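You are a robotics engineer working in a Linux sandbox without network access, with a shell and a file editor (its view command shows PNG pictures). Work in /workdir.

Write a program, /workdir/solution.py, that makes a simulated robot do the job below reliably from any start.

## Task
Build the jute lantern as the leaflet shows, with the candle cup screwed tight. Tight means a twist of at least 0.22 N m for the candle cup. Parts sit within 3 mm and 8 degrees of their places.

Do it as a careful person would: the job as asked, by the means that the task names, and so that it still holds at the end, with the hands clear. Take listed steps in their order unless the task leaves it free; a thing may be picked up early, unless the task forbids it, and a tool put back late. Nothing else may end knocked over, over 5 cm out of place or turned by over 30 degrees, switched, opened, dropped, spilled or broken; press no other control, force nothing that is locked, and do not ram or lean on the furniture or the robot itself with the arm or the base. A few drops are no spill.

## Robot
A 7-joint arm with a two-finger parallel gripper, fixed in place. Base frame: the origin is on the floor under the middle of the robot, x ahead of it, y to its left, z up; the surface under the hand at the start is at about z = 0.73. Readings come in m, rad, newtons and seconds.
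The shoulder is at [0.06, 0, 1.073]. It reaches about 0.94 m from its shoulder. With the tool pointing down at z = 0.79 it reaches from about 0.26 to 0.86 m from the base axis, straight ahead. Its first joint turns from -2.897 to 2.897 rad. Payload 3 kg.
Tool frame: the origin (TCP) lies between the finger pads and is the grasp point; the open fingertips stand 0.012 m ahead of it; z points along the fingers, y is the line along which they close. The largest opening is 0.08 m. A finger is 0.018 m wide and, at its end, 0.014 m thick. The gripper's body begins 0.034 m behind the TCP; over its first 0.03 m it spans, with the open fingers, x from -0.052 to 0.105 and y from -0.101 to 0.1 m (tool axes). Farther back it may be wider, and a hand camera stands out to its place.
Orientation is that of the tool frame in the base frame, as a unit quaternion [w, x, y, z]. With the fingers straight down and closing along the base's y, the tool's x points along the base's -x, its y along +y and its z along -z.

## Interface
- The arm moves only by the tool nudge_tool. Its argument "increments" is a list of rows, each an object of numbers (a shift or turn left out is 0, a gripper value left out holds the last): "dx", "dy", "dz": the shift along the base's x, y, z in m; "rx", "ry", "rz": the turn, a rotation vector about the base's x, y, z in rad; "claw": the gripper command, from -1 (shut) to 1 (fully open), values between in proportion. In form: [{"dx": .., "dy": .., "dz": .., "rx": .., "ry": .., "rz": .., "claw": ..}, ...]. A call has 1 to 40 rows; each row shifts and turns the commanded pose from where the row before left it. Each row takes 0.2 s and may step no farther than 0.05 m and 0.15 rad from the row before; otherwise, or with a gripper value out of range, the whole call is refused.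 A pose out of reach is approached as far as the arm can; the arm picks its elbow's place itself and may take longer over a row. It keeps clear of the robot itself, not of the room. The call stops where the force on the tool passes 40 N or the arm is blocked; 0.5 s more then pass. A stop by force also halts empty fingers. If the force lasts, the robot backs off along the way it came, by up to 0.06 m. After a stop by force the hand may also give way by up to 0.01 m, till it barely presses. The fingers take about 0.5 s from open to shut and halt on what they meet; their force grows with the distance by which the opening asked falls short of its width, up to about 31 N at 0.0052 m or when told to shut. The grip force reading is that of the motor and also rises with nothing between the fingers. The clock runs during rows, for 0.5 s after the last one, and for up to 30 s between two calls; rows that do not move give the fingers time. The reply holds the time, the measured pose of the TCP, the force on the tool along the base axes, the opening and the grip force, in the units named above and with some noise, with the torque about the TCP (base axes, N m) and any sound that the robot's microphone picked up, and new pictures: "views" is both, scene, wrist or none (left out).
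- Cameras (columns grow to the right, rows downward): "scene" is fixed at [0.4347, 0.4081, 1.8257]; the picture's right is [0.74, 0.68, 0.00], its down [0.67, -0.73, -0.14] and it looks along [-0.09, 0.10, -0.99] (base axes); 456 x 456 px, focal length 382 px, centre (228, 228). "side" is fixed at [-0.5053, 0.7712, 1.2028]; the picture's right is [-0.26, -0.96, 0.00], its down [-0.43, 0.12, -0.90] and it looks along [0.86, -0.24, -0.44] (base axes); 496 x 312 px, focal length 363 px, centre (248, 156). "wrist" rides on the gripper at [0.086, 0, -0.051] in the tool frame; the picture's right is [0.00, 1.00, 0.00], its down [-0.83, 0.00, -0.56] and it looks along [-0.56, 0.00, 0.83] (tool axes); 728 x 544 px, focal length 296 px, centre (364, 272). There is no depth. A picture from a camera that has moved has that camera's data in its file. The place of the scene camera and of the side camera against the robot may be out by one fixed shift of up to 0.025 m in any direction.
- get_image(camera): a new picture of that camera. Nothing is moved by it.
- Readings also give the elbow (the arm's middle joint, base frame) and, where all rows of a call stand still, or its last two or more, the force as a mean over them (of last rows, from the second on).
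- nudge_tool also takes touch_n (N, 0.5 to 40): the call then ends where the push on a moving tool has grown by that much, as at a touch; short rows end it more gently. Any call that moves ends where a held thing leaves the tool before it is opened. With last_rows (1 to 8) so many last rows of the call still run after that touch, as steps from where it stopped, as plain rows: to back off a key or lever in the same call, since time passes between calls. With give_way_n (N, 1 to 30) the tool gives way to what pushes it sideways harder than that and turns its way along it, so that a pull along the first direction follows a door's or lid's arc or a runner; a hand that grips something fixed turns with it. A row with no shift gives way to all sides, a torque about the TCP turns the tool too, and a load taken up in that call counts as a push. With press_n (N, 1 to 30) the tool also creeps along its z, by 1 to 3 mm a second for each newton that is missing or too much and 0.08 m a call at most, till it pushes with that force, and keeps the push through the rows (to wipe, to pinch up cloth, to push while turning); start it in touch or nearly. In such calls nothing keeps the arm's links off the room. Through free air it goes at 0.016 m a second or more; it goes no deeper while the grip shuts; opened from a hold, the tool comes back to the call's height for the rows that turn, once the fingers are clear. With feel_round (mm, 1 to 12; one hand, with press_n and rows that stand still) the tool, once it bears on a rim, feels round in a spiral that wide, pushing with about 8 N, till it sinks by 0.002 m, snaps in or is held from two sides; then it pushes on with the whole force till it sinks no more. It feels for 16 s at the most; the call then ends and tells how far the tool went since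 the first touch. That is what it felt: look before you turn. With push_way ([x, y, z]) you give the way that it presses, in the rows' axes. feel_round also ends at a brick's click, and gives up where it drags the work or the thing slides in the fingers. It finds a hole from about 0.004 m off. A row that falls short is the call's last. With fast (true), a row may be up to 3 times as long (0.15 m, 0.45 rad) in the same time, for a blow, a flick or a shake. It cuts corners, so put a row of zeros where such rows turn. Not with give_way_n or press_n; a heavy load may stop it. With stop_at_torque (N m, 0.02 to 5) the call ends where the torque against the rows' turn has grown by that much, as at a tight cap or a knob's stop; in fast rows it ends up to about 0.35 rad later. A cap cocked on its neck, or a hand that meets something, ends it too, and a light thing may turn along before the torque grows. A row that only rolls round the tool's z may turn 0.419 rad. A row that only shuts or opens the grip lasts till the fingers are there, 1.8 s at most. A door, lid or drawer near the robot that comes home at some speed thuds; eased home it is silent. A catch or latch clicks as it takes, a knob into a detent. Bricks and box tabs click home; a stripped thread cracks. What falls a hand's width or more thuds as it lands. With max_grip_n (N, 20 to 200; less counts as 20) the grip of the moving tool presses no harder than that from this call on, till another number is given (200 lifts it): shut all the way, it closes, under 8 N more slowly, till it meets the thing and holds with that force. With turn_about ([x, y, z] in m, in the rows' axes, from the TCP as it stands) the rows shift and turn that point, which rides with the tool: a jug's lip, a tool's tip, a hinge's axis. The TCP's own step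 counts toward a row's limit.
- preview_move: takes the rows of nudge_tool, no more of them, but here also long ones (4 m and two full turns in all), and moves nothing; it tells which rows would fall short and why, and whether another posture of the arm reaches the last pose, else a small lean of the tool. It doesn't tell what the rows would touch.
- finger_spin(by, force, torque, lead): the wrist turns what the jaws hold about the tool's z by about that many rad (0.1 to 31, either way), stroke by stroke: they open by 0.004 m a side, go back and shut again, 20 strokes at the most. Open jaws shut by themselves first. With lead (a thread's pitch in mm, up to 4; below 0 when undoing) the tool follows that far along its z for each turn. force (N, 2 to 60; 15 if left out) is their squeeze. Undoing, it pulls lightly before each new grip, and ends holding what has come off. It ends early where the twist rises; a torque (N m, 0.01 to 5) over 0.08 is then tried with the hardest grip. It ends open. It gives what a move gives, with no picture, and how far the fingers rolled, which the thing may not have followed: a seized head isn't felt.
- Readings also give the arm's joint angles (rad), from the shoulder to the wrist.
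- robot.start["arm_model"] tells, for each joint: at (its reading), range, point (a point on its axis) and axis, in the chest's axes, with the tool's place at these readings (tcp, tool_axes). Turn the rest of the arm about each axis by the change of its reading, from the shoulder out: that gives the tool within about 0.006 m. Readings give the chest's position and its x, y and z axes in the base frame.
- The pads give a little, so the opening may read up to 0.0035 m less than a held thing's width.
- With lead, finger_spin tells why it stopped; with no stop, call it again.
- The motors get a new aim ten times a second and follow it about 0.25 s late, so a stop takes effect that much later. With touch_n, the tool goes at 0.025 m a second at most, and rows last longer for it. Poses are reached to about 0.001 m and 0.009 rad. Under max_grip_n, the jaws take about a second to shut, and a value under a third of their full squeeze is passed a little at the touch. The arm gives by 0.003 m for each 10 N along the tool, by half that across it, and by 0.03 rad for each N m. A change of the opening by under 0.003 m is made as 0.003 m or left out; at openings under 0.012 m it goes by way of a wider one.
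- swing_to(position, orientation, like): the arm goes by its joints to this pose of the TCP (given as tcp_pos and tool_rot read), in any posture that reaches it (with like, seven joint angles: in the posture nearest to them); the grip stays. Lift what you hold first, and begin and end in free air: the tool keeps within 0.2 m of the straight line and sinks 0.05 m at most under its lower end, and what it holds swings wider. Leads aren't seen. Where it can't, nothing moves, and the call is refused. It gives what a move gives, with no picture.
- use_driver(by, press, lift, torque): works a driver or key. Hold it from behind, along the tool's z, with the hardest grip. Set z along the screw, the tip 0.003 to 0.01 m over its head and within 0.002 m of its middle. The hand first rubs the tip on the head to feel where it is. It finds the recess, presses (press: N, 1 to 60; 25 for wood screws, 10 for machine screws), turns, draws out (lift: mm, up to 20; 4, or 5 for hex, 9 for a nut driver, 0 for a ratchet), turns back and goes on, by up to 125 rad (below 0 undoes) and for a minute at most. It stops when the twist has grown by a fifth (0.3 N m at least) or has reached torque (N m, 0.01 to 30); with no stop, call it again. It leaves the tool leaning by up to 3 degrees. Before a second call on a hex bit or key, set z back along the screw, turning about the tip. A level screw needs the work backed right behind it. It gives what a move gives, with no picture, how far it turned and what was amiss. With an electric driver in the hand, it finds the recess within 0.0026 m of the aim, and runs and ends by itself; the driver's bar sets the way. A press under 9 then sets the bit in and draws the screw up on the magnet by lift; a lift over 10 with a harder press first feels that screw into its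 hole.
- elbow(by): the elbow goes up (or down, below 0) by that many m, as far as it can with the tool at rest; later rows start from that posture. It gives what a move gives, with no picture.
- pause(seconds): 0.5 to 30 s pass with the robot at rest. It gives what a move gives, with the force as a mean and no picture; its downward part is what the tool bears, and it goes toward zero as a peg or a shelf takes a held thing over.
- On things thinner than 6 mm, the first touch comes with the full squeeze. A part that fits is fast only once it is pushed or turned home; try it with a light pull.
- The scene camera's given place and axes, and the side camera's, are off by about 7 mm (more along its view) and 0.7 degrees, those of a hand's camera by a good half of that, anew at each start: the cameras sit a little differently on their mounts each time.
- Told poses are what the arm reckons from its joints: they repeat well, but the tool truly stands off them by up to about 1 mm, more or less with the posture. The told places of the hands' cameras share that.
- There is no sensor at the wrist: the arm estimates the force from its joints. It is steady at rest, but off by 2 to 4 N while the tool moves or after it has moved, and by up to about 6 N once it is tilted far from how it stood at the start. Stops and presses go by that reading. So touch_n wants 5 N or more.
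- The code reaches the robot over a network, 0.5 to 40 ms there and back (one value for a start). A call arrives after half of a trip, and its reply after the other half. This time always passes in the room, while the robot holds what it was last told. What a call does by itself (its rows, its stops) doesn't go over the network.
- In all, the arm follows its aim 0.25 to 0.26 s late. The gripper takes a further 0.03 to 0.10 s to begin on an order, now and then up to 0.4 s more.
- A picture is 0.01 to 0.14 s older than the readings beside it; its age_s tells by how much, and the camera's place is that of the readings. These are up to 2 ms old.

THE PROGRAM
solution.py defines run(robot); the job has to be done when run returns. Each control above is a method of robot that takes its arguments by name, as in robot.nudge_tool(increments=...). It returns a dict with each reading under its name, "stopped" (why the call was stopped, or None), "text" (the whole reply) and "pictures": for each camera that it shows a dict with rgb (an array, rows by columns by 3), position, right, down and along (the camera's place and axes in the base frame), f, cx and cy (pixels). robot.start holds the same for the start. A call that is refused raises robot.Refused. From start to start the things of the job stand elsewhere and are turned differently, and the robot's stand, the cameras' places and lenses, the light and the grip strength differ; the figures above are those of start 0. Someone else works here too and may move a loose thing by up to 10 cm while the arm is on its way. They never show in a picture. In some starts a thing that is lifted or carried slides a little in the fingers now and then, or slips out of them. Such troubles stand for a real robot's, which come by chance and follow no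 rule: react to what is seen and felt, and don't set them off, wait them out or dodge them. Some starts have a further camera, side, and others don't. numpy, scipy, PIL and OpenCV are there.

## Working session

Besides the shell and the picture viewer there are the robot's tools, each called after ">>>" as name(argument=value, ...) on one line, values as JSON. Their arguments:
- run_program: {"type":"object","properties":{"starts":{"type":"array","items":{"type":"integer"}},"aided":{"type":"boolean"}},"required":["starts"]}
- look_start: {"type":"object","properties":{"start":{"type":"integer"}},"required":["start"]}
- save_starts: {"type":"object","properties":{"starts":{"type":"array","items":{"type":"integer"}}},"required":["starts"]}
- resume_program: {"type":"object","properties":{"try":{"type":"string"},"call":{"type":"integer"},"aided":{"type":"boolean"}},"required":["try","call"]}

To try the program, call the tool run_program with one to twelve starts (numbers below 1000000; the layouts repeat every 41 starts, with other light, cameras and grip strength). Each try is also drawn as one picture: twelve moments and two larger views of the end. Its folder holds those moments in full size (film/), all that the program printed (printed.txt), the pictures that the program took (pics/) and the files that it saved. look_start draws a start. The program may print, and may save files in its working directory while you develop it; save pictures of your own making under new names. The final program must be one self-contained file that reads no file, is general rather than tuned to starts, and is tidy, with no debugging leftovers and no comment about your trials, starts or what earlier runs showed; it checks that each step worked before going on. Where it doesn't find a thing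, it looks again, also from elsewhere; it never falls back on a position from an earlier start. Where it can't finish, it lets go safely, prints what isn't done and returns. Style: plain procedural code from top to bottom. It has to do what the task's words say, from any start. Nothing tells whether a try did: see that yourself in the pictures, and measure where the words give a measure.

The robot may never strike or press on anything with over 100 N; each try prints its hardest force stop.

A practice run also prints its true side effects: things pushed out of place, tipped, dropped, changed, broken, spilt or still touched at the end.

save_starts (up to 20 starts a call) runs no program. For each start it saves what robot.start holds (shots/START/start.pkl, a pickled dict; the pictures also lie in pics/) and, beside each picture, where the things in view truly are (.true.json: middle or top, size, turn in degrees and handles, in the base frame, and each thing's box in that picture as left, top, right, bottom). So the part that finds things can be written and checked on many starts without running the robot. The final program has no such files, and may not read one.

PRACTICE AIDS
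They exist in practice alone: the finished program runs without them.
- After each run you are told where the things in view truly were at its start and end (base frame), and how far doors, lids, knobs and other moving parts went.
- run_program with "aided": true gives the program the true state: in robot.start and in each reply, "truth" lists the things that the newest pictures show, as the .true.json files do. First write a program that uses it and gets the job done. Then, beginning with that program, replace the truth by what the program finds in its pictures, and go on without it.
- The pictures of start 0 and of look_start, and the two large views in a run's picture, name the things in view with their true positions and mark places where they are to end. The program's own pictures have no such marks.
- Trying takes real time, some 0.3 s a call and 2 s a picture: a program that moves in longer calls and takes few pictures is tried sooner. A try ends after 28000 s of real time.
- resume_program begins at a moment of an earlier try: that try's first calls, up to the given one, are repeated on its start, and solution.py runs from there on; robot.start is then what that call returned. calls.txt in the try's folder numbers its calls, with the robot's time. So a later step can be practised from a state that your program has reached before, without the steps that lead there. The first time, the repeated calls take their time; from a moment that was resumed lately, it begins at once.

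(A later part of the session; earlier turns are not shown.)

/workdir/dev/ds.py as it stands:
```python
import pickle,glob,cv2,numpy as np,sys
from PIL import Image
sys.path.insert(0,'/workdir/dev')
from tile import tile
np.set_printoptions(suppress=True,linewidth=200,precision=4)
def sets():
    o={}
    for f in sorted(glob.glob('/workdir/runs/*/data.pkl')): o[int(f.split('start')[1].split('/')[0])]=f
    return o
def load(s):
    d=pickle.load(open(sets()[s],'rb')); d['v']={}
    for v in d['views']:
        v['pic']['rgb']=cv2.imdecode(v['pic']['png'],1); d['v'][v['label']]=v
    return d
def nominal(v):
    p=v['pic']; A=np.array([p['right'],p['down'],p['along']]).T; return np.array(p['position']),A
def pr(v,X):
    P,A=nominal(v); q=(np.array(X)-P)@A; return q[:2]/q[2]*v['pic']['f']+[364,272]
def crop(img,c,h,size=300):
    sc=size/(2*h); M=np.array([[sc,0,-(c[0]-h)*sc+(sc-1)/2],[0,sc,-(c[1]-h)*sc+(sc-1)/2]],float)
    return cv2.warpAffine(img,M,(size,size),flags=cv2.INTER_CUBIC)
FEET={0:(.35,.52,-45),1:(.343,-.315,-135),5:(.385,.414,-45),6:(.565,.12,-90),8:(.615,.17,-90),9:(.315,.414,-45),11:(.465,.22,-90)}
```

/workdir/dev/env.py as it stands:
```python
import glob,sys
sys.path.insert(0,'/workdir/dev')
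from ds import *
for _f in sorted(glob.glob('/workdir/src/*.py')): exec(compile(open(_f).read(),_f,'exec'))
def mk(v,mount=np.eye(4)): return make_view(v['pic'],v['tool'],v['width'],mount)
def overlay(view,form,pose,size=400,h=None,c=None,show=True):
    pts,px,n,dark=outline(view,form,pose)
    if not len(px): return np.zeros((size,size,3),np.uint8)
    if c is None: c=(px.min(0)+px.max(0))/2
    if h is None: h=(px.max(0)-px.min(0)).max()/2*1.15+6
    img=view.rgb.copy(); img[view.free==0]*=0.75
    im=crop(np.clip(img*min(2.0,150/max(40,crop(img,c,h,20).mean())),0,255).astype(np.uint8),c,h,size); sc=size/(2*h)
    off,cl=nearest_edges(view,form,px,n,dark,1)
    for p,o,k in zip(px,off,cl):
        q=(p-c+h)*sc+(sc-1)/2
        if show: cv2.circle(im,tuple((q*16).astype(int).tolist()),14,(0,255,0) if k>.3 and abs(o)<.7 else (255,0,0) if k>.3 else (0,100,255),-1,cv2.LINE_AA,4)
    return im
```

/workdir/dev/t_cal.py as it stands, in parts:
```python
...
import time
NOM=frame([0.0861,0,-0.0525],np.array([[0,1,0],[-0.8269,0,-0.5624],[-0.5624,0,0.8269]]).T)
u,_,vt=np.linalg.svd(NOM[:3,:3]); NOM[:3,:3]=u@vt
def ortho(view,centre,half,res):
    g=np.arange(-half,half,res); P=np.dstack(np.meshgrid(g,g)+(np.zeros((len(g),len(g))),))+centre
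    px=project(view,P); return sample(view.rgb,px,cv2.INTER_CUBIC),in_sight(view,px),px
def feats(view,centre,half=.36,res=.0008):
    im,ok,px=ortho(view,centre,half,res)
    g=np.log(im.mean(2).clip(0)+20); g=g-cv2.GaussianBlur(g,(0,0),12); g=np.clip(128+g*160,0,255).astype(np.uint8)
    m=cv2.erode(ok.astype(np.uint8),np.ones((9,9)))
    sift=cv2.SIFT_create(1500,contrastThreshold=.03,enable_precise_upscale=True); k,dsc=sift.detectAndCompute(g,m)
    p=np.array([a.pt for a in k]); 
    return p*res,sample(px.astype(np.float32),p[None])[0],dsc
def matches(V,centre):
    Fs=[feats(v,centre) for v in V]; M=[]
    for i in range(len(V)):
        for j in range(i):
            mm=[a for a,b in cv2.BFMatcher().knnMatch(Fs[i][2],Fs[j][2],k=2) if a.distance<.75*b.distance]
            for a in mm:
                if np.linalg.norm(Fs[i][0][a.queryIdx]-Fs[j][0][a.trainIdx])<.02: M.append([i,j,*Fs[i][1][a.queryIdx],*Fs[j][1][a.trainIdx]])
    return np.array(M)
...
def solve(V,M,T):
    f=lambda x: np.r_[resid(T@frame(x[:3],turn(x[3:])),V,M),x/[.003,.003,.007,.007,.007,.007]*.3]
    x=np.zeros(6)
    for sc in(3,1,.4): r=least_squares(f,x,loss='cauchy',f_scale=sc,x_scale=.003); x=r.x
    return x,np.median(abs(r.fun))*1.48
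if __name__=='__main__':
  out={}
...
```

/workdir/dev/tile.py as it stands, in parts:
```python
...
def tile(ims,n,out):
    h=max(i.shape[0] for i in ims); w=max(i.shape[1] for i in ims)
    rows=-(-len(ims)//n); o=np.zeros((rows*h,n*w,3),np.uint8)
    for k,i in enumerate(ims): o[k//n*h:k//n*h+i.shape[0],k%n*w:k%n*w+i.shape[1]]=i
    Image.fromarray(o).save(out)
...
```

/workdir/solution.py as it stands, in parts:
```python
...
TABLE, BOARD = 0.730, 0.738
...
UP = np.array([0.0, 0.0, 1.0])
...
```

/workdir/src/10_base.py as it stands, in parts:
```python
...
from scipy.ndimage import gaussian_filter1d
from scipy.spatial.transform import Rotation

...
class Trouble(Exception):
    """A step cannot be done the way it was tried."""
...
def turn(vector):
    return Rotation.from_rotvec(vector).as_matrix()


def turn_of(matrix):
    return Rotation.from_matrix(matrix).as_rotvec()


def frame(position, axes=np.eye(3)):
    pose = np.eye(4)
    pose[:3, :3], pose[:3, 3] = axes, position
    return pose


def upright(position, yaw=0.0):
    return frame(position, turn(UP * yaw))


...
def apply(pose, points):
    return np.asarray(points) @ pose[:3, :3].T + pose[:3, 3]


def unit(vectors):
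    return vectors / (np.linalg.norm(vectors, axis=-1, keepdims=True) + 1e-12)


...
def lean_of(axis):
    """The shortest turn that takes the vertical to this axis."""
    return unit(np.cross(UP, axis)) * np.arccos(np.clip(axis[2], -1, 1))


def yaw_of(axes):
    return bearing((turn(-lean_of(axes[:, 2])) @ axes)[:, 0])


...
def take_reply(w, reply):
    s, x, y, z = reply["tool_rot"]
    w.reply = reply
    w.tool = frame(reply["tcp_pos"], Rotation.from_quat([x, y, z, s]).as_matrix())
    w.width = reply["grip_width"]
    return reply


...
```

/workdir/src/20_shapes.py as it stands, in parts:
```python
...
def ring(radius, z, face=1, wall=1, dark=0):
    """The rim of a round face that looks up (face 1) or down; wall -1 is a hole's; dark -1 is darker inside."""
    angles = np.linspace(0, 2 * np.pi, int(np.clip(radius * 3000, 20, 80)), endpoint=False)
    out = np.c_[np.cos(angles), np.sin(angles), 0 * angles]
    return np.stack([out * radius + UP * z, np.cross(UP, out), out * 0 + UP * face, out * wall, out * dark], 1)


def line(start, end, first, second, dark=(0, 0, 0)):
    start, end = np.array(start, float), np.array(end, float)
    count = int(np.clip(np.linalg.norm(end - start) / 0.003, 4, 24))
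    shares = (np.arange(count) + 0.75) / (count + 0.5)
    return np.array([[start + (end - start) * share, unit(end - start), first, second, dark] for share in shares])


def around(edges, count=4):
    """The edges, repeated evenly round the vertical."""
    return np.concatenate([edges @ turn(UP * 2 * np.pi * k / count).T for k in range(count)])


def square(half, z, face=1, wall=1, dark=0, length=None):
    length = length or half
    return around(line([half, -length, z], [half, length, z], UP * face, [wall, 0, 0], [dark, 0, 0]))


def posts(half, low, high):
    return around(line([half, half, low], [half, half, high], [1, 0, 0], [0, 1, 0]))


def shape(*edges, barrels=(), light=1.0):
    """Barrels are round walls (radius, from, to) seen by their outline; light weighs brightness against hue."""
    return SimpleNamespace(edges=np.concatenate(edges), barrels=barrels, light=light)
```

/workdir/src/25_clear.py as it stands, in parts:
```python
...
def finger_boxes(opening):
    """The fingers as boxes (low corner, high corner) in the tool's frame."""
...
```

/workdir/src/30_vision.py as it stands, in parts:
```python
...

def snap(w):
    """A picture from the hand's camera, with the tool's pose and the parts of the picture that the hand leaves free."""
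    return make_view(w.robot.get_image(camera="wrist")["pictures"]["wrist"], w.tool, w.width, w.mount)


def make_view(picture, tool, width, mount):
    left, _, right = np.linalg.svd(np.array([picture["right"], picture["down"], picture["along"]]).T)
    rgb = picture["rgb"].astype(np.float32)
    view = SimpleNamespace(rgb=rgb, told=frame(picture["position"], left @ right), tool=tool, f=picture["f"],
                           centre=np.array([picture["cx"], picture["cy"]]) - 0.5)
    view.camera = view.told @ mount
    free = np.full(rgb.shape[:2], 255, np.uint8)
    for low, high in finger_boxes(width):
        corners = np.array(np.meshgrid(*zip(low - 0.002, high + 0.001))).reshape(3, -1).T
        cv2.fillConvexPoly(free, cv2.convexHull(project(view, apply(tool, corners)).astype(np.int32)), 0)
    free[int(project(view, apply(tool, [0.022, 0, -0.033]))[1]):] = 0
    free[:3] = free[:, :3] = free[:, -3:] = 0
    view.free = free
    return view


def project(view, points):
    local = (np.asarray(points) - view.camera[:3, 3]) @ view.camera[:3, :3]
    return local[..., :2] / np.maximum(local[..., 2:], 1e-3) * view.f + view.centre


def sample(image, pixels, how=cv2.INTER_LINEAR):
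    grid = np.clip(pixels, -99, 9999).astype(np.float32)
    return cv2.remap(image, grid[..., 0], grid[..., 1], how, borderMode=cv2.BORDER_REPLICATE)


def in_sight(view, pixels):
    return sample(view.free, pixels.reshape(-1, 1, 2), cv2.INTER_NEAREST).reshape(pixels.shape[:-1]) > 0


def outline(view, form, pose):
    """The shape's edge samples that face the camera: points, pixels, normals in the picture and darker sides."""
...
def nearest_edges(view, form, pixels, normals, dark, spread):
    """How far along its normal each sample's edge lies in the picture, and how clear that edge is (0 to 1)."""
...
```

```bash
cd /workdir; python - <<'E'
s=open('src/30_vision.py').read()
s=s.replace("""    grid = np.clip(pixels, -99, 9999).astype(np.float32)
    return cv2.remap(image, grid[..., 0], grid[..., 1], how, borderMode=cv2.BORDER_REPLICATE)
""","""    grid = np.clip(pixels, -99, 9999).astype(np.float32).reshape(len(pixels), -1, 2)
    values = cv2.remap(image, grid[..., 0], grid[..., 1], how, borderMode=cv2.BORDER_REPLICATE)
    return values.reshape(pixels.shape[:-1] + image.shape[2:])
""").replace("""    return sample(view.free, pixels.reshape(-1, 1, 2), cv2.INTER_NEAREST).reshape(pixels.shape[:-1]) > 0""","""    return sample(view.free, pixels, cv2.INTER_NEAREST) > 0""")
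open('src/30_vision.py','w').write(s)
E
time python dev/t_cal.py
```

```text
1 told 2860 [-4.62  1.55  4.87 -1.64 -3.37  0.3 ] 0.3
1 mix  2860 [-4.59  0.75  5.1  -2.21 -3.33  0.09] 0.252
0 told 2840 [ -1.71   1.93 -11.53  -0.83   0.18  -6.15] 0.293
0 mix  2840 [-1.72  1.24 -9.92 -0.88 -0.02 -5.86] 0.291
10 told 2740 [ 3.86 -1.62  8.34  0.61  9.52  2.26] 0.368
10 mix  2740 [ 4.03 -1.85  8.09  0.61  9.44  1.94] 0.347
11 told 2040 [ 4.35 -0.3   1.31 -3.2  -7.09  3.52] 0.273
11 mix  2040 [ 4.18 -0.97  1.53 -3.33 -7.02  4.28] 0.246
12 told 3492 [ 0.11  2.29  2.95  6.72 -2.97  1.04] 0.498
12 mix  3492 [-0.06  1.74  3.46  7.16 -2.84  1.39] 0.534
2 told 2247 [ 3.8  -1.65 -3.11  3.19  4.98  2.26] 0.336
2 mix  2247 [ 3.64 -2.25 -2.69  3.27  5.37  1.88] 0.321
3 told 2701 [-3.18 -3.6   3.75  3.53  5.87 -3.41] 0.234
3 mix  2701 [-3.13 -3.86  3.81  4.    4.84 -1.48] 0.235
4 told 1697 [ 2.49 -1.33  1.66  9.92  1.34  9.58] 0.251
4 mix  1697 [ 2.35 -1.64  1.52 10.6   1.87  9.03] 0.225
5 told 1574 [-0.29 -4.43 -4.32  3.41 -1.77 -4.43] 0.286
5 mix  1574 [-0.3  -5.34 -3.41  3.39 -1.45 -4.51] 0.334
6 told 2990 [  0.93  -0.73 -10.76  -3.4    1.4  -10.18] 0.418
6 mix  2990 [ 0.95 -1.28 -9.55 -3.2   1.29 -9.72] 0.388
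7 told 2858 [ -1.5    1.2  -11.33  -6.77  -1.99   1.28] 0.257
7 mix  2858 [ -1.49   1.14 -10.38  -5.94  -2.13   1.56] 0.256
8 told 1913 [-2.44  2.12  1.8  -2.51 -4.45 -6.55] 0.273
8 mix  1913 [-2.44  1.35  2.56 -2.49 -4.31 -6.73] 0.299
9 told 3475 [ 2.38  0.65 -0.98 -2.75 -3.54  6.23] 0.281
9 mix  3475 [ 2.39  0.22 -0.85 -2.77 -3.94  7.02] 0.293
real	0m53.320s
user	1m7.457s
sys	0m6.057s
```

```bash
cd /workdir; python - <<'E'
s=open('src/30_vision.py').read()
a=s.index("def snap(w)"); b=s.index("    free = np.full")
s=s[:a]+'''def camera_axes(picture):
    left, _, right = np.linalg.svd(np.array([picture["right"], picture["down"], picture["along"]]).T)
    return left @ right


def snap(w):
    """A picture from the hand's camera, taken at rest."""
    picture = take_reply(w, w.robot.nudge_tool(increments=[{}], views="wrist"))["pictures"]["wrist"]
    return make_view(w, picture)


def make_view(w, picture):
    """The picture with the poses of tool and camera, and with a mask of what the hand leaves free."""
    tool = frame(w.tool[:3, 3], camera_axes(picture) @ w.told_mount[:3, :3].T)
    rgb = picture["rgb"].astype(np.float32)
    view = SimpleNamespace(rgb=rgb, tool=tool, camera=tool @ w.mount, f=picture["f"],
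                           centre=np.array([picture["cx"], picture["cy"]]) - 0.5)
'''+s[b:].replace("finger_boxes(width)","finger_boxes(w.width)")
open('src/30_vision.py','w').write(s)
s=open('dev/env.py').read()
s=s.replace("def mk(v,mount=np.eye(4)): return make_view(v['pic'],v['tool'],v['width'],mount)","""NOM=frame([0.0861,0,-0.0525],np.array([[0,1,0],[-0.8269,0,-0.5624],[-0.5624,0,0.8269]]).T)
_u,_,_vt=np.linalg.svd(NOM[:3,:3]); NOM[:3,:3]=_u@_vt
def mk(v,mount=NOM): return make_view(SimpleNamespace(tool=v['tool'],width=v['width'],mount=mount,told_mount=NOM),v['pic'])
import os
MOUNTS=pickle.load(open('/workdir/dev/mounts.pkl','rb')) if os.path.exists('/workdir/dev/mounts.pkl') else {}
def kind(t):
    n=t['name']
    if 'drum' in n: return {58:'brown',52:'red',46:'yellow',40:'white'}[round(t['size'][0]*1000)] if round(t['size'][0]*1000) in(58,52,46,40) else 'drum?'
    for k in('disc','floor','cup','candle','panel','roof'):
        if k in n: return k
def partviews(kinds,starts=None):
    for s in starts or sorted(sets()):
        d=load(s)
        for k,t in enumerate(d['parts']):
            if kind(t) in kinds:
                V=[mk(d['v']['part%s%d'%(a,k)],MOUNTS[s]) for a in 'AB']
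                if np.linalg.norm(V[1].tool[:2,3]-t['centre'][:2])<.005: yield s,t,V
""")
open('dev/env.py','w').write(s)
E
cat > dev/t_m.py <<'E'
from t_cal import *
Ms=pickle.load(open('/tmp/matches.pkl','rb')); out={}
for s in Ms:
    d=load(s); V=[mk(v) for v in d['views'] if v['label'][:4] in('foot','surv','boar')]
    x,e=solve(V,Ms[s],np.array([v.camera for v in V])); out[s]=NOM@frame(x[:3],turn(x[3:]))
    print(s,[(kind(t),t['size'],t['tilt']) for t in d['parts'] if t['tilt'] or kind(t) in(None,'drum?')])
pickle.dump(out,open('dev/mounts.pkl','wb'))
E
python dev/t_m.py; cat > dev/t_v.py <<'E'
from env import *
ims=[]
for kinds,st,h in((('brown','red','yellow','white'),[5],85),(('disc',),[2],50),(('cup','candle'),[6],70),(('floor','roof'),[4],130)):
    for s,t,V in partviews(kinds,st):
        if len(ims) in(12,13) and kind(t)=='disc': continue
        ims+=[crop(v.rgb,project(v,t['centre']),h,330).clip(0,255).astype(np.uint8) for v in V]
tile(ims,5,'v/a.png')
E
python dev/t_v.py
```

```text
1 []
0 [('roof', [0.108, 0.108, 0.036], 3)]
10 []
11 [('yellow', [0.046, 0.046, 0.02], 15)]
12 [(None, [0.42, 0.193, 0.265], 0)]
2 [('brown', [0.058, 0.058, 0.022], 13)]
3 []
4 []
5 [('yellow', [0.046, 0.046, 0.02], 16)]
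6 []
7 []
8 [('brown', [0.058, 0.058, 0.022], 14), ('yellow', [0.046, 0.046, 0.02], 15)]
9 []
```

View /workdir/v/a.png

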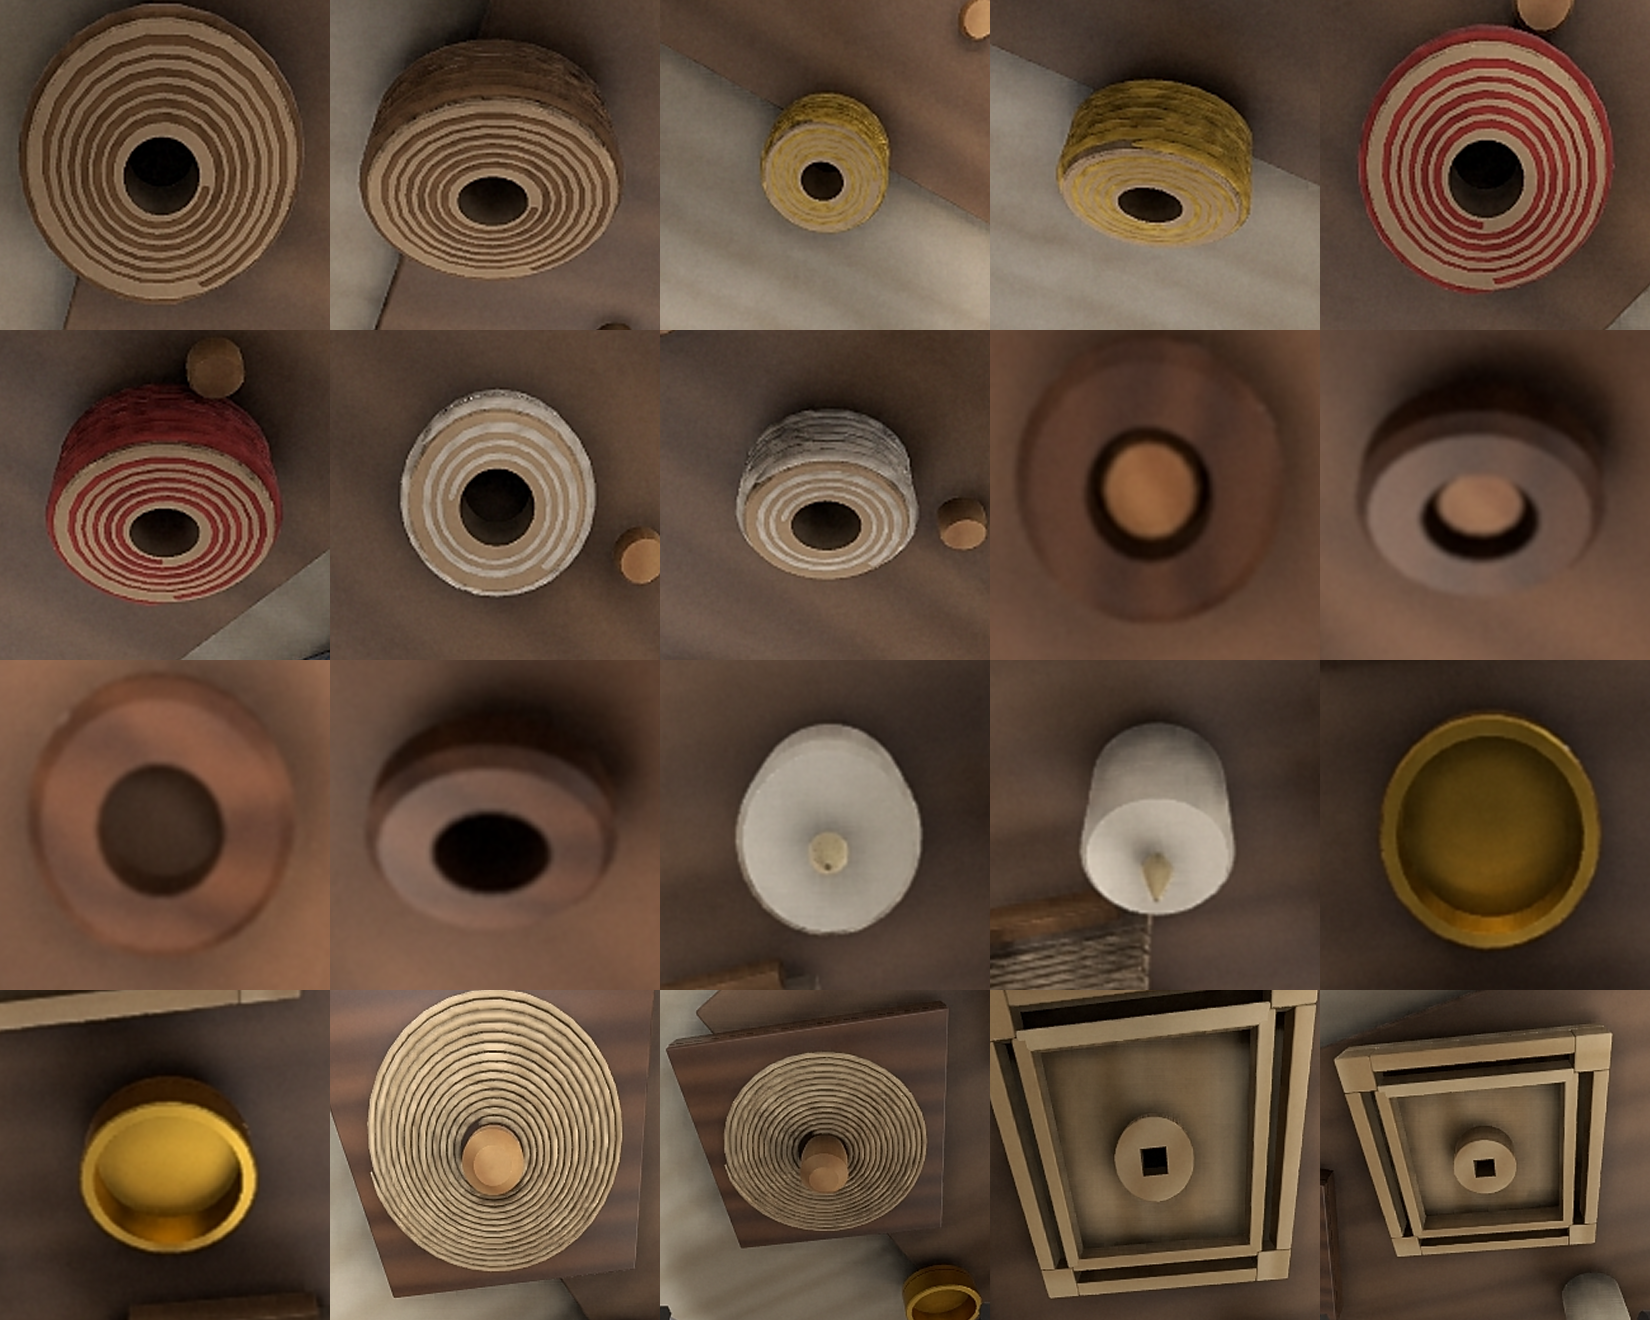

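```bash
cd /workdir; cat > dev/geo.py <<'E'
from env import *
def dims(make,p0,cases,slack,rounds=5,sd=.001,fixed=(),first=(4,3,2,1.5,1)):
    """cases: list of [views,pose]; joint fit of dims"""
    p=dict(p0); keys=[k for k in p if k not in fixed]; slack=np.array(slack,float)
    for it in range(rounds):
        F=make(**p); H=np.eye(len(keys))/sd**2*1; g=np.array([(p0[k]-p[k])/sd**2 for k in keys]); qs=[]
        Fs=[make(**{**p,k:p[k]+2e-7}) for k in keys]
        for c in cases:
            c[1],q=fit(c[0],F,c[1],slack,first if it==0 else (1.5,1)); qs.append(q)
            J=[];K=[];r=[];W=[]
            for v in c[0]:
                pts,px,n,dark=outline(v,F,c[1])
                if not len(px): continue
                o,cl=nearest_edges(v,F,px,n,dark,1.5 if it<2 else 1)
                oth=[outline(v,G,c[1])[1] for G in Fs]+[outline(v,F,c[1]@frame(e[:3]*2e-7,turn(e[3:]*2e-7)))[1] for e in np.eye(6)]
                if any(len(a)!=len(px) for a in oth): continue
                D=np.array([((a-px)*n).sum(1)/2e-7 for a in oth]).T
                J.append(D[:,:-6]);K.append(D[:,-6:]*slack);r.append(o);W.append(cl/(1+(o/(1.0 if it<2 else .6))**2))
            if not J: continue
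            J,K,r,W=map(np.concatenate,(J,K,r,W)); A=np.linalg.inv((K.T*W)@K+np.eye(6)); B=(J.T*W)@K
            H+=(J.T*W)@J-B@A@B.T; g+=(J.T*W)@r-B@A@((K.T*W)@r)
        for k,dv in zip(keys,np.linalg.solve(H,g)): p[k]+=dv
    print({k:round(float(v)*1000,2) for k,v in p.items()},'support',np.round(np.percentile(qs,[0,25,50,100]),2))
    return p
def cases(kinds,starts=None):
    return [[V,upright(t['centre'],np.radians(t['yaw'])),s,t] for s,t,V in partviews(kinds,starts) if not t['tilt']]
def report(C):
    e=np.array([c[1][:3,3]-c[3]['centre'] for c in C])*1000; tl=[np.degrees(np.linalg.norm(lean_of(c[1][:3,2]))) for c in C]
    print('  n',len(C),'mean',e.mean(0).round(2),'sd',e.std(0).round(2),'tilt',np.round(np.percentile(tl,[50,90,100]),1),'z',e[:,2].round(1))
FREE=[.003,.003,.003,.02,.02,0]
def drum(R,h,hole,top,bev): return shape(ring(hole,h,wall=-1,dark=-1),ring(top,h),ring(R,-h+bev,-1),barrels=[(R,-h+bev,h-bev)])
def disc(R,h,hole,top,bev): return shape(ring(hole,h,wall=-1,dark=-1),ring(top,h),ring(R,h-bev),ring(R,-h+bev,-1),barrels=[(R,-h+bev,h-bev)])
def cup(R,h,inner,top,low): return shape(ring(inner,h,wall=-1),ring(top,h),ring(R,low,-1),barrels=[(R,low,h-.001)])
def candle(R,top,h,low): return shape(ring(top,h),ring(R,low,-1),barrels=[(R,low,h-.001)])
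def floor(out,so,si,inn,L,hub,hole,h,hh): return shape(square(out,h,dark=1),square(so,h,wall=-1,dark=-1,length=.036),square(si,h,dark=1,length=.036),square(inn,h,wall=-1,dark=-1),
    around(np.concatenate([line([.0395,y*L,h],[.0445,y*L,h],UP,[0,-y,0],[0,-y,0]) for y in(-1,1)])),ring(hub,hh),square(hole,hh,wall=-1,dark=-1,length=.0035))
def roof(out,h,low,R,zs,knob,kt,kz): return shape(square(out,h),square(out,low,-1),ring(R,zs,dark=1),ring(kt,kz),barrels=[(knob,.004,.015)])
if __name__=='__main__':
    ims=[]
    def go(kinds,make,p0,slack=FREE,**k):
        C=cases(kinds); print(kinds); p=dims(make,p0,C,slack,**k); report(C); c=C[5]; ims.extend(overlay(v,make(**p),c[1],380) for v in c[0])
    for k,R,h in(('brown',.029,.011),('red',.026,.011),('yellow',.023,.01),('white',.02,.009)):
        go((k,),drum,dict(R=R,h=h,hole=.0075,top=R-.0015,bev=.0015),fixed=('h',))
    go(('disc',),disc,dict(R=.016,h=.005,hole=.0075,top=.014,bev=.002),fixed=('h',))
    go(('cup',),cup,dict(R=.022,h=.012,inner=.01875,top=.0215,low=-.004),fixed=('h',))
    go(('candle',),candle,dict(R=.018,top=.017,h=.0135,low=-.0255),fixed=('h',))
    go(('floor',),floor,dict(out=.052,so=.045,si=.039,inn=.035,L=.0385,hub=.014,hole=.0045,h=.01,hh=.01),FREE[:5]+[.03],fixed=('h',))
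    go(('roof',),roof,dict(out=.054,h=-.006,low=-.018,R=.046,zs=-.005,knob=.0095,kt=.006,kz=.018),FREE[:5]+[.03],fixed=('h',))
    tile(ims[:2]+ims[6:],5,'v/a.png')
E
cd dev; time python geo.py 2>&1 | grep -v "^$"; mv v/a.png ../v/ 2>/dev/null
```

```text
('brown',)
{'R': 28.69, 'h': 11.0, 'hole': 7.51, 'top': 26.9, 'bev': 2.41} support [0.61 0.73 0.75 0.88]
  n 10 mean [ 0.21 -0.13  0.47] sd [0.39 0.47 0.67] tilt [0.4 0.8 1.8] z [-0.5  0.3 -0.1  0.3  0.1  0.6  1.2  1.6 -0.1  1.5]
('red',)
{'R': 25.76, 'h': 11.0, 'hole': 7.52, 'top': 23.96, 'bev': 2.39} support [0.65 0.77 0.78 0.84]
  n 12 mean [-0.03  0.05  0.33] sd [0.36 0.53 0.65] tilt [0.4 0.7 0.8] z [-0.1 -0.  -0.5 -0.1  0.2  0.1  0.9  1.   0.   1.8 -0.3  1.1]
('yellow',)
{'R': 22.94, 'h': 10.0, 'hole': 7.5, 'top': 21.17, 'bev': 2.43} support [0.49 0.57 0.61 0.64]
  n 8 mean [0.   0.4  0.54] sd [0.56 0.69 0.69] tilt [0.9 1.8 1.8] z [-0.2  0.3  0.3 -0.6  1.5  1.1  0.8  1.1]
('white',)
{'R': 19.94, 'h': 9.0, 'hole': 7.53, 'top': 18.19, 'bev': 2.34} support [0.03 0.6  0.64 0.75]
  n 12 mean [0.12 0.06 0.12] sd [0.38 0.7  1.03] tilt [0.7 1.1 1.6] z [ 0.2  0.  -0.4 -2.4  0.7 -0.6  0.3  0.9 -0.1  2.1 -0.1  0.9]
('disc',)
{'R': 15.97, 'h': 5.0, 'hole': 7.51, 'top': 13.96, 'bev': 2.02} support [0.49 0.61 0.69 0.82]
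  n 36 mean [0.06 0.07 1.02] sd [0.4  0.66 0.73] tilt [0.3 0.8 1.4] z [0.8 0.7 0.4 0.2 0.8 0.9 0.4 0.4 0.6 0.4 0.1 0.3 1.1 0.8 1.3 0.4 0.7 0.9 1.5 0.9 1.2 1.2 1.4 1.6 1.4 0.6 0.8 2.4 3.1 2.3 0.8 0.6 0.1 1.9 2.9 0.9]
('cup',)
{'R': 21.47, 'h': 12.0, 'inner': 18.68, 'top': 21.84, 'low': -4.01} support [0.59 0.75 0.77 0.84]
  n 13 mean [ 0.14 -0.09  0.19] sd [0.48 0.6  0.78] tilt [0.9 1.4 1.4] z [-0.4 -0.1 -0.2 -0.2  0.3  0.   0.   1.1  0.4 -1.5  1.6 -0.   1.4]
('candle',)
{'R': 17.92, 'top': 17.37, 'h': 13.5, 'low': -22.39} support [0.52 0.59 0.63 0.72]
  n 13 mean [-0.39  0.21  0.53] sd [0.5  0.59 1.96] tilt [1.1 2.3 2.7] z [-2.3 -0.7 -1.5 -1.6  2.4 -1.5  2.4 -1.4  2.2  1.   3.4  2.1  2.5]
('floor',)
{'out': 51.93, 'so': 45.85, 'si': 40.2, 'inn': 35.06, 'L': 38.58, 'hub': 13.87, 'hole': 4.39, 'h': 10.0, 'hh': 12.03} support [0.81 0.84 0.88 0.95]
  n 13 mean [-0.13 -0.16 -1.58] sd [0.43 0.33 0.67] tilt [0.2 0.5 0.6] z [-2.  -2.  -1.8 -2.1 -1.3 -1.6 -1.8 -1.1 -1.8 -3.  -0.9 -1.3 -0. ]
('roof',)
{'out': 53.99, 'h': -6.0, 'low': -19.76, 'R': 45.48, 'zs': -3.19, 'knob': 10.04, 'kt': 6.03, 'kz': 17.53} support [0.41 0.54 0.58 0.65]
  n 12 mean [ 0.29 -0.24  1.63] sd [0.61 0.47 0.63] tilt [0.3 0.8 1.1] z [1.8 1.9 0.9 1.9 1.3 2.1 2.3 1.2 0.6 2.4 0.8 2.5]
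Traceback (most recent call last):
  File "/workdir/dev/geo.py", line 49, in <module>
    tile(ims[:2]+ims[6:],5,'v/a.png')
    ~~~~^^^^^^^^^^^^^^^^^^^^^^^^^^^^^
  File "/workdir/dev/tile.py", line 12, in tile
    Image.fromarray(o).save(out)
    ~~~~~~~~~~~~~~~~~~~~~~~^^^^^
FileNotFoundError: [Errno 2] No such file or directory: 'v/a.png'
real	0m42.872s
user	0m42.081s
sys	0m0.885s
```

```bash
cd /workdir; cat > dev/t_g2.py <<'E'
from geo import *
def foot(R,zt,r,zs,rs,t,ze,s,st,zst): return shape(ring(R,zt),ring(r,zt,-1),ring(rs,zs),posts(t,.138,.154),square(t-.0003,ze,length=.003),ring(st,zst),ring(s,.156,-1),barrels=[(r,.024,.135),(s,.157,.164)],light=.4)
HEAD={2:-45,3:-45,4:-90,7:-45,10:-90,12:-90}
C=[]
for s in sorted(sets()):
    d=load(s); V=[mk(v,MOUNTS[s]) for v in d['views'] if v['label'].startswith('foot')]
    f=FEET.get(s) or (*V[1].tool[:2,3],HEAD[s])
    F=shape(ring(.064,.024),barrels=[(.0065,.024,.135)],light=.3)
    pose,q=max((fit(V,F,upright([f[0]+a,f[1]+b,TABLE],np.radians(f[2])),[.03,.03,0,0,0,0],(20,14,10,8,5,3,2)) for a,b in([(0,0)] if s in FEET else [(a,b) for a in(-.03,0,.03) for b in(-.03,0,.03)])),key=lambda r:r[1])
    C.append([V,pose,s,dict(centre=pose[:3,3].round(3))])
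p=dims(foot,dict(R=.064,zt=.024,r=.0065,zs=.136,rs=.006,t=.004,ze=.156,s=.003,st=.002,zst=.166),C,[.003,.003,.002,0,0,.1],fixed=('zst',))
for c in C: print(c[2],c[1][:3,3],round(np.degrees(yaw_of(c[1][:3,:3])),1))
pickle.dump({c[2]:c[1] for c in C},open('dev/feet.pkl','wb'))
ims=[overlay(c[0][k],foot(**p),c[1],380,45,project(c[0][k],c[1][:3,3]+UP*.148)) for c in (C[5],C[9]) for k in(2,3)]
def panel(L,T,h,Tb):
    e=[line([-L,y*T,h],[L,y*T,h],UP,[0,y,0]) for y in(-1,1)]+[line([x*L,-T,h],[x*L,T,h],UP,[x,0,0]) for x in(-1,1)]
    e+=[line([x*L,y*Tb,-.035],[x*L,y*Tb,h],[x,0,0],[0,y,0]) for x in(-1,1) for y in(-1,1)]
    return shape(*e)
C=cases(('panel',)); p=dims(panel,dict(L=.038,T=.0025,h=.045,Tb=.0025),C,[.003,.003,.002,.02,.02,.02],fixed=('h',)); report(C)
for c in (C[20],C[26]): ims+=[overlay(v,panel(**p),c[1],380) for v in c[0]]
tile(ims,4,'v/a.png')
E
python dev/t_g2.py
```

```text
{'R': 64.72, 'zt': 21.96, 'r': 6.85, 'zs': 136.22, 'rs': 6.13, 't': 3.94, 'ze': 157.19, 's': 2.79, 'st': 2.07, 'zst': 166.0} support [0.35 0.42 0.45 0.5 ]
0 [0.35   0.5198 0.7304] -42.9
1 [ 0.3425 -0.315   0.7305] -135.5
2 [0.2792 0.4484 0.7299] -46.6
3 [0.3497 0.4491 0.7302] -44.0
4 [0.515  0.1699 0.7304] -89.2
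5 [0.3854 0.4135 0.7302] -43.1
6 [0.5654 0.1207 0.7306] -89.4
7 [0.3503 0.5195 0.731 ] -45.0
8 [0.6151 0.1708 0.7309] -93.1
9 [0.3145 0.4126 0.7299] -46.6
10 [0.5156 0.2195 0.7317] -89.9
11 [0.465  0.2202 0.7305] -90.3
12 [0.6143 0.1704 0.7316] -94.5
{'L': 37.79, 'T': 2.52, 'h': 45.0, 'Tb': 2.91} support [0.44 0.55 0.59 0.72]
  n 52 mean [ 0.11 -0.28  0.64] sd [0.66 0.87 0.82] tilt [0.6 1.  1.8] z [ 0.4  0.7  0.8  0.5  0.5  1.   2.6 -1.8  1.   1.1  0.  -0.6  0.2  0.2 -0.1 -0.2  1.   0.4  0.7  0.3  0.1  0.6 -0.1  0.3  0.3  1.5  0.5  0.8  1.4  1.4  0.9  1.3  0.7  0.9  0.6  0.1 -0.2  0.2 -0.3
 -1.5  0.4  2.1  0.9  1.3  0.6  0.9  0.3  0.3  2.2  1.9  2.2  1.7]
```

View /workdir/v/a.png

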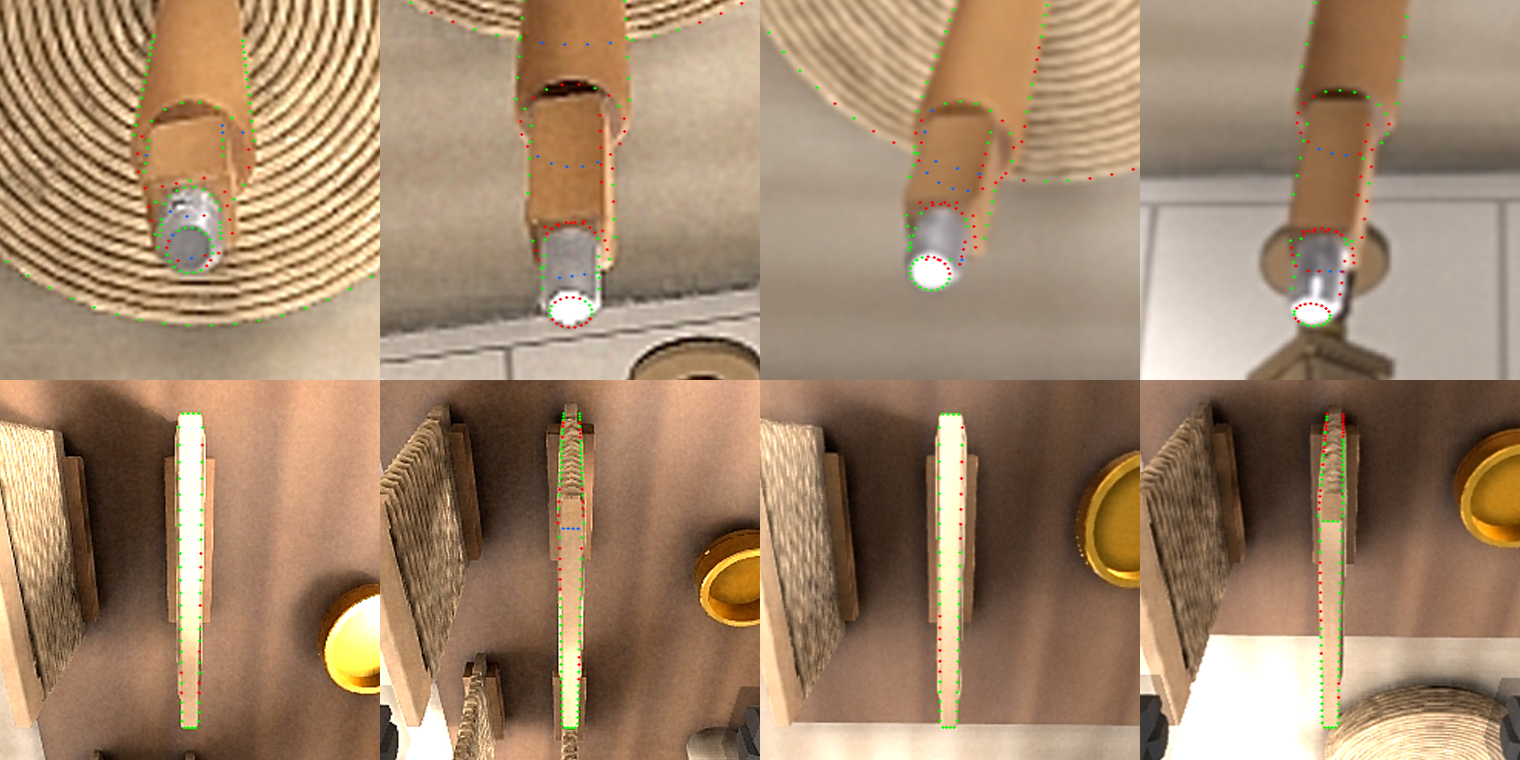

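```bash
cd /workdir; cat >> src/30_vision.py <<'E'


def from_above(view, centre, half, scale):
    """The picture as a map of the level plane through centre: colours, what is in sight, and the map's points."""
    steps = np.arange(-half, half, scale)
    points = np.dstack(np.meshgrid(steps, steps) + (np.zeros((len(steps), len(steps))),)) + centre
    pixels = project(view, points)
    return sample(view.rgb, pixels, cv2.INTER_CUBIC).clip(0), in_sight(view, pixels), points
E
cat > src/35_calib.py <<'E'


# ---------------------------------------------------------------- the camera's seat, and the leaflet

def features(view, centre):
    """Distinct spots of the picture: their directions in the camera's axes, and what they look like."""
    colours, seen, points = from_above(view, centre, 0.4, 0.0008)
    grey = np.log(colours.mean(2) + 20)
    grey = np.clip(128 + 160 * (grey - cv2.GaussianBlur(grey, (0, 0), 12)), 0, 255).astype(np.uint8)
    finder = cv2.SIFT_create(1200, contrastThreshold=0.03, enable_precise_upscale=True)
    spots, looks = finder.detectAndCompute(grey, cv2.erode(seen.astype(np.uint8), np.ones((9, 9))))
    places = points[0, 0] + np.array([spot.pt + (0,) for spot in spots]) * 0.0008
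    return unit(apply(np.linalg.inv(view.camera), places)), looks


def sight_lines(cameras, pairs):
    """For spots seen in two pictures: the two cameras' places and the two directions."""
    first, second = cameras[pairs[:, 0].astype(int)], cameras[pairs[:, 1].astype(int)]
    return (first[:, :3, 3], np.einsum("nij,nj->ni", first[:, :3, :3], pairs[:, 2:5]),
            second[:, :3, 3], np.einsum("nij,nj->ni", second[:, :3, :3], pairs[:, 5:8]))


def misses(cameras, pairs):
    """The angle by which each pair of sight lines fails to meet."""
    here, one, there, other = sight_lines(cameras, pairs)
    base = there - here
    return (np.cross(one, other) * base).sum(1) / np.linalg.norm(np.c_[np.cross(one, base), np.cross(other, base)], axis=1)


def calibrate(w, views, centre):
    """Finds the camera's seat that makes the pictures agree; gives the points in space that they share."""
    spots = [features(view, centre) for view in views]
    pairs = np.array([[i, j, *spots[i][0][best.queryIdx], *spots[j][0][best.trainIdx]]
                      for i in range(len(views)) for j in range(i)
                      for best, second in cv2.BFMatcher().knnMatch(spots[i][1], spots[j][1], k=2)
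                      if best.distance < 0.75 * second.distance])
    cameras = np.array([view.camera for view in views])
    pairs = pairs[np.abs(misses(cameras, pairs)) < 0.06]

    def errors(change):
        return np.r_[misses(cameras @ frame(change[:3], turn(change[3:])), pairs), change * 0.15]

    change = np.zeros(6)
    for scale in (0.01, 0.003, 0.0013):
        change = least_squares(errors, change, loss="cauchy", f_scale=scale, x_scale=0.003).x
    correction = frame(change[:3], turn(change[3:]))
    pairs = pairs[np.abs(misses(cameras @ correction, pairs)) < 0.002]
    if len(pairs) < 150:
        raise Trouble("the hand's pictures do not agree with each other")
    w.mount = w.mount @ correction
    for view in views:
        view.camera = view.tool @ w.mount
    here, one, there, other = sight_lines(cameras @ correction, pairs)
    across = np.cross(one, other)
    points = here + one * ((np.cross(there - here, other) * across).sum(1) / (across ** 2).sum(1))[:, None]
    return points[np.linalg.norm(across, axis=1) > 0.12]
E
sed -i 's/^from scipy.spatial.transform import Rotation/from scipy.optimize import least_squares\nfrom scipy.spatial.transform import Rotation/' src/10_base.py
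cat > dev/t_leaf.py <<'E'
from env import *
import time
feet=pickle.load(open('dev/feet.pkl','rb')); ims=[]; out={}
for s in sorted(sets()):
    d=load(s); V=[mk(d['v'][k]) for k in('survey','board0','board1','footA0','footB1','footA2','footB3','footA4')]
    w=SimpleNamespace(mount=NOM); t=time.time(); P=calibrate(w,V,feet[s][:3,3]*[1,1,0]+UP*.75); out[s]=P
    m=np.linalg.inv(MOUNTS[s])@w.mount
    y=np.round(yaw_of(feet[s][:3,:3])/(np.pi/4))*np.pi/4
    Q=apply(np.linalg.inv(upright(feet[s][:3,3],y)),P)
    print(s,len(P),round(time.time()-t,1),(m[:3,3]*1000).round(2),(turn_of(m[:3,:3])*1000).round(1))
    im=np.full((330,560,3),255,np.uint8)
    for q in Q:
        cv2.circle(im,(int(180+q[0]*350),int(200-q[1]*350)),1,(255,0,0) if q[2]>.04 else (0,0,255),-1)
        cv2.circle(im,(int(400+q[1]*350),int(320-q[2]*350)),1,(0,128,0),-1)
    ims.append(im)
pickle.dump(out,open('/tmp/clouds.pkl','wb'))
tile(ims[:9],3,'v/a.png')
E
python dev/t_leaf.py
```

```text
0 956 2.6 [ 0.04 -0.38  0.12] [-0.4 -0.2 -0.1]
1 730 2.3 [ 0.02 -0.18  0.13] [-0.4 -0.3  0.2]
2 669 2.4 [-0.1  -0.17 -0.15] [-0.5  0.5  0. ]
3 764 2.4 [ 0.54 -0.38  0.35] [-0.5 -1.3 -0. ]
4 481 2.3 [ 0.17 -0.6   0.91] [-0.  -0.4  0.1]
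5 555 2.5 [ 0.44 -0.21 -0.22] [-0.5 -0.9  0.3]
6 626 2.4 [ 1.19 -1.03  1.  ] [-1.2 -4.9  4. ]
7 856 2.5 [0.03 0.18 0.06] [ 0.4  0.1 -0.5]
8 597 2.5 [ 0.45  0.17 -0.51] [ 0.6 -1.  -0.7]
9 847 2.5 [ 0.    0.36 -0.3 ] [0.2 0.2 0.2]
10 779 2.6 [-0.37 -0.38  0.  ] [-0.3  1.2  0.6]
11 499 2.4 [-0.54  0.6  -0.72] [0.7 0.8 0.3]
12 962 2.7 [ 0.36 -0.55  0.67] [-1.4 -0.3 -0.5]
```

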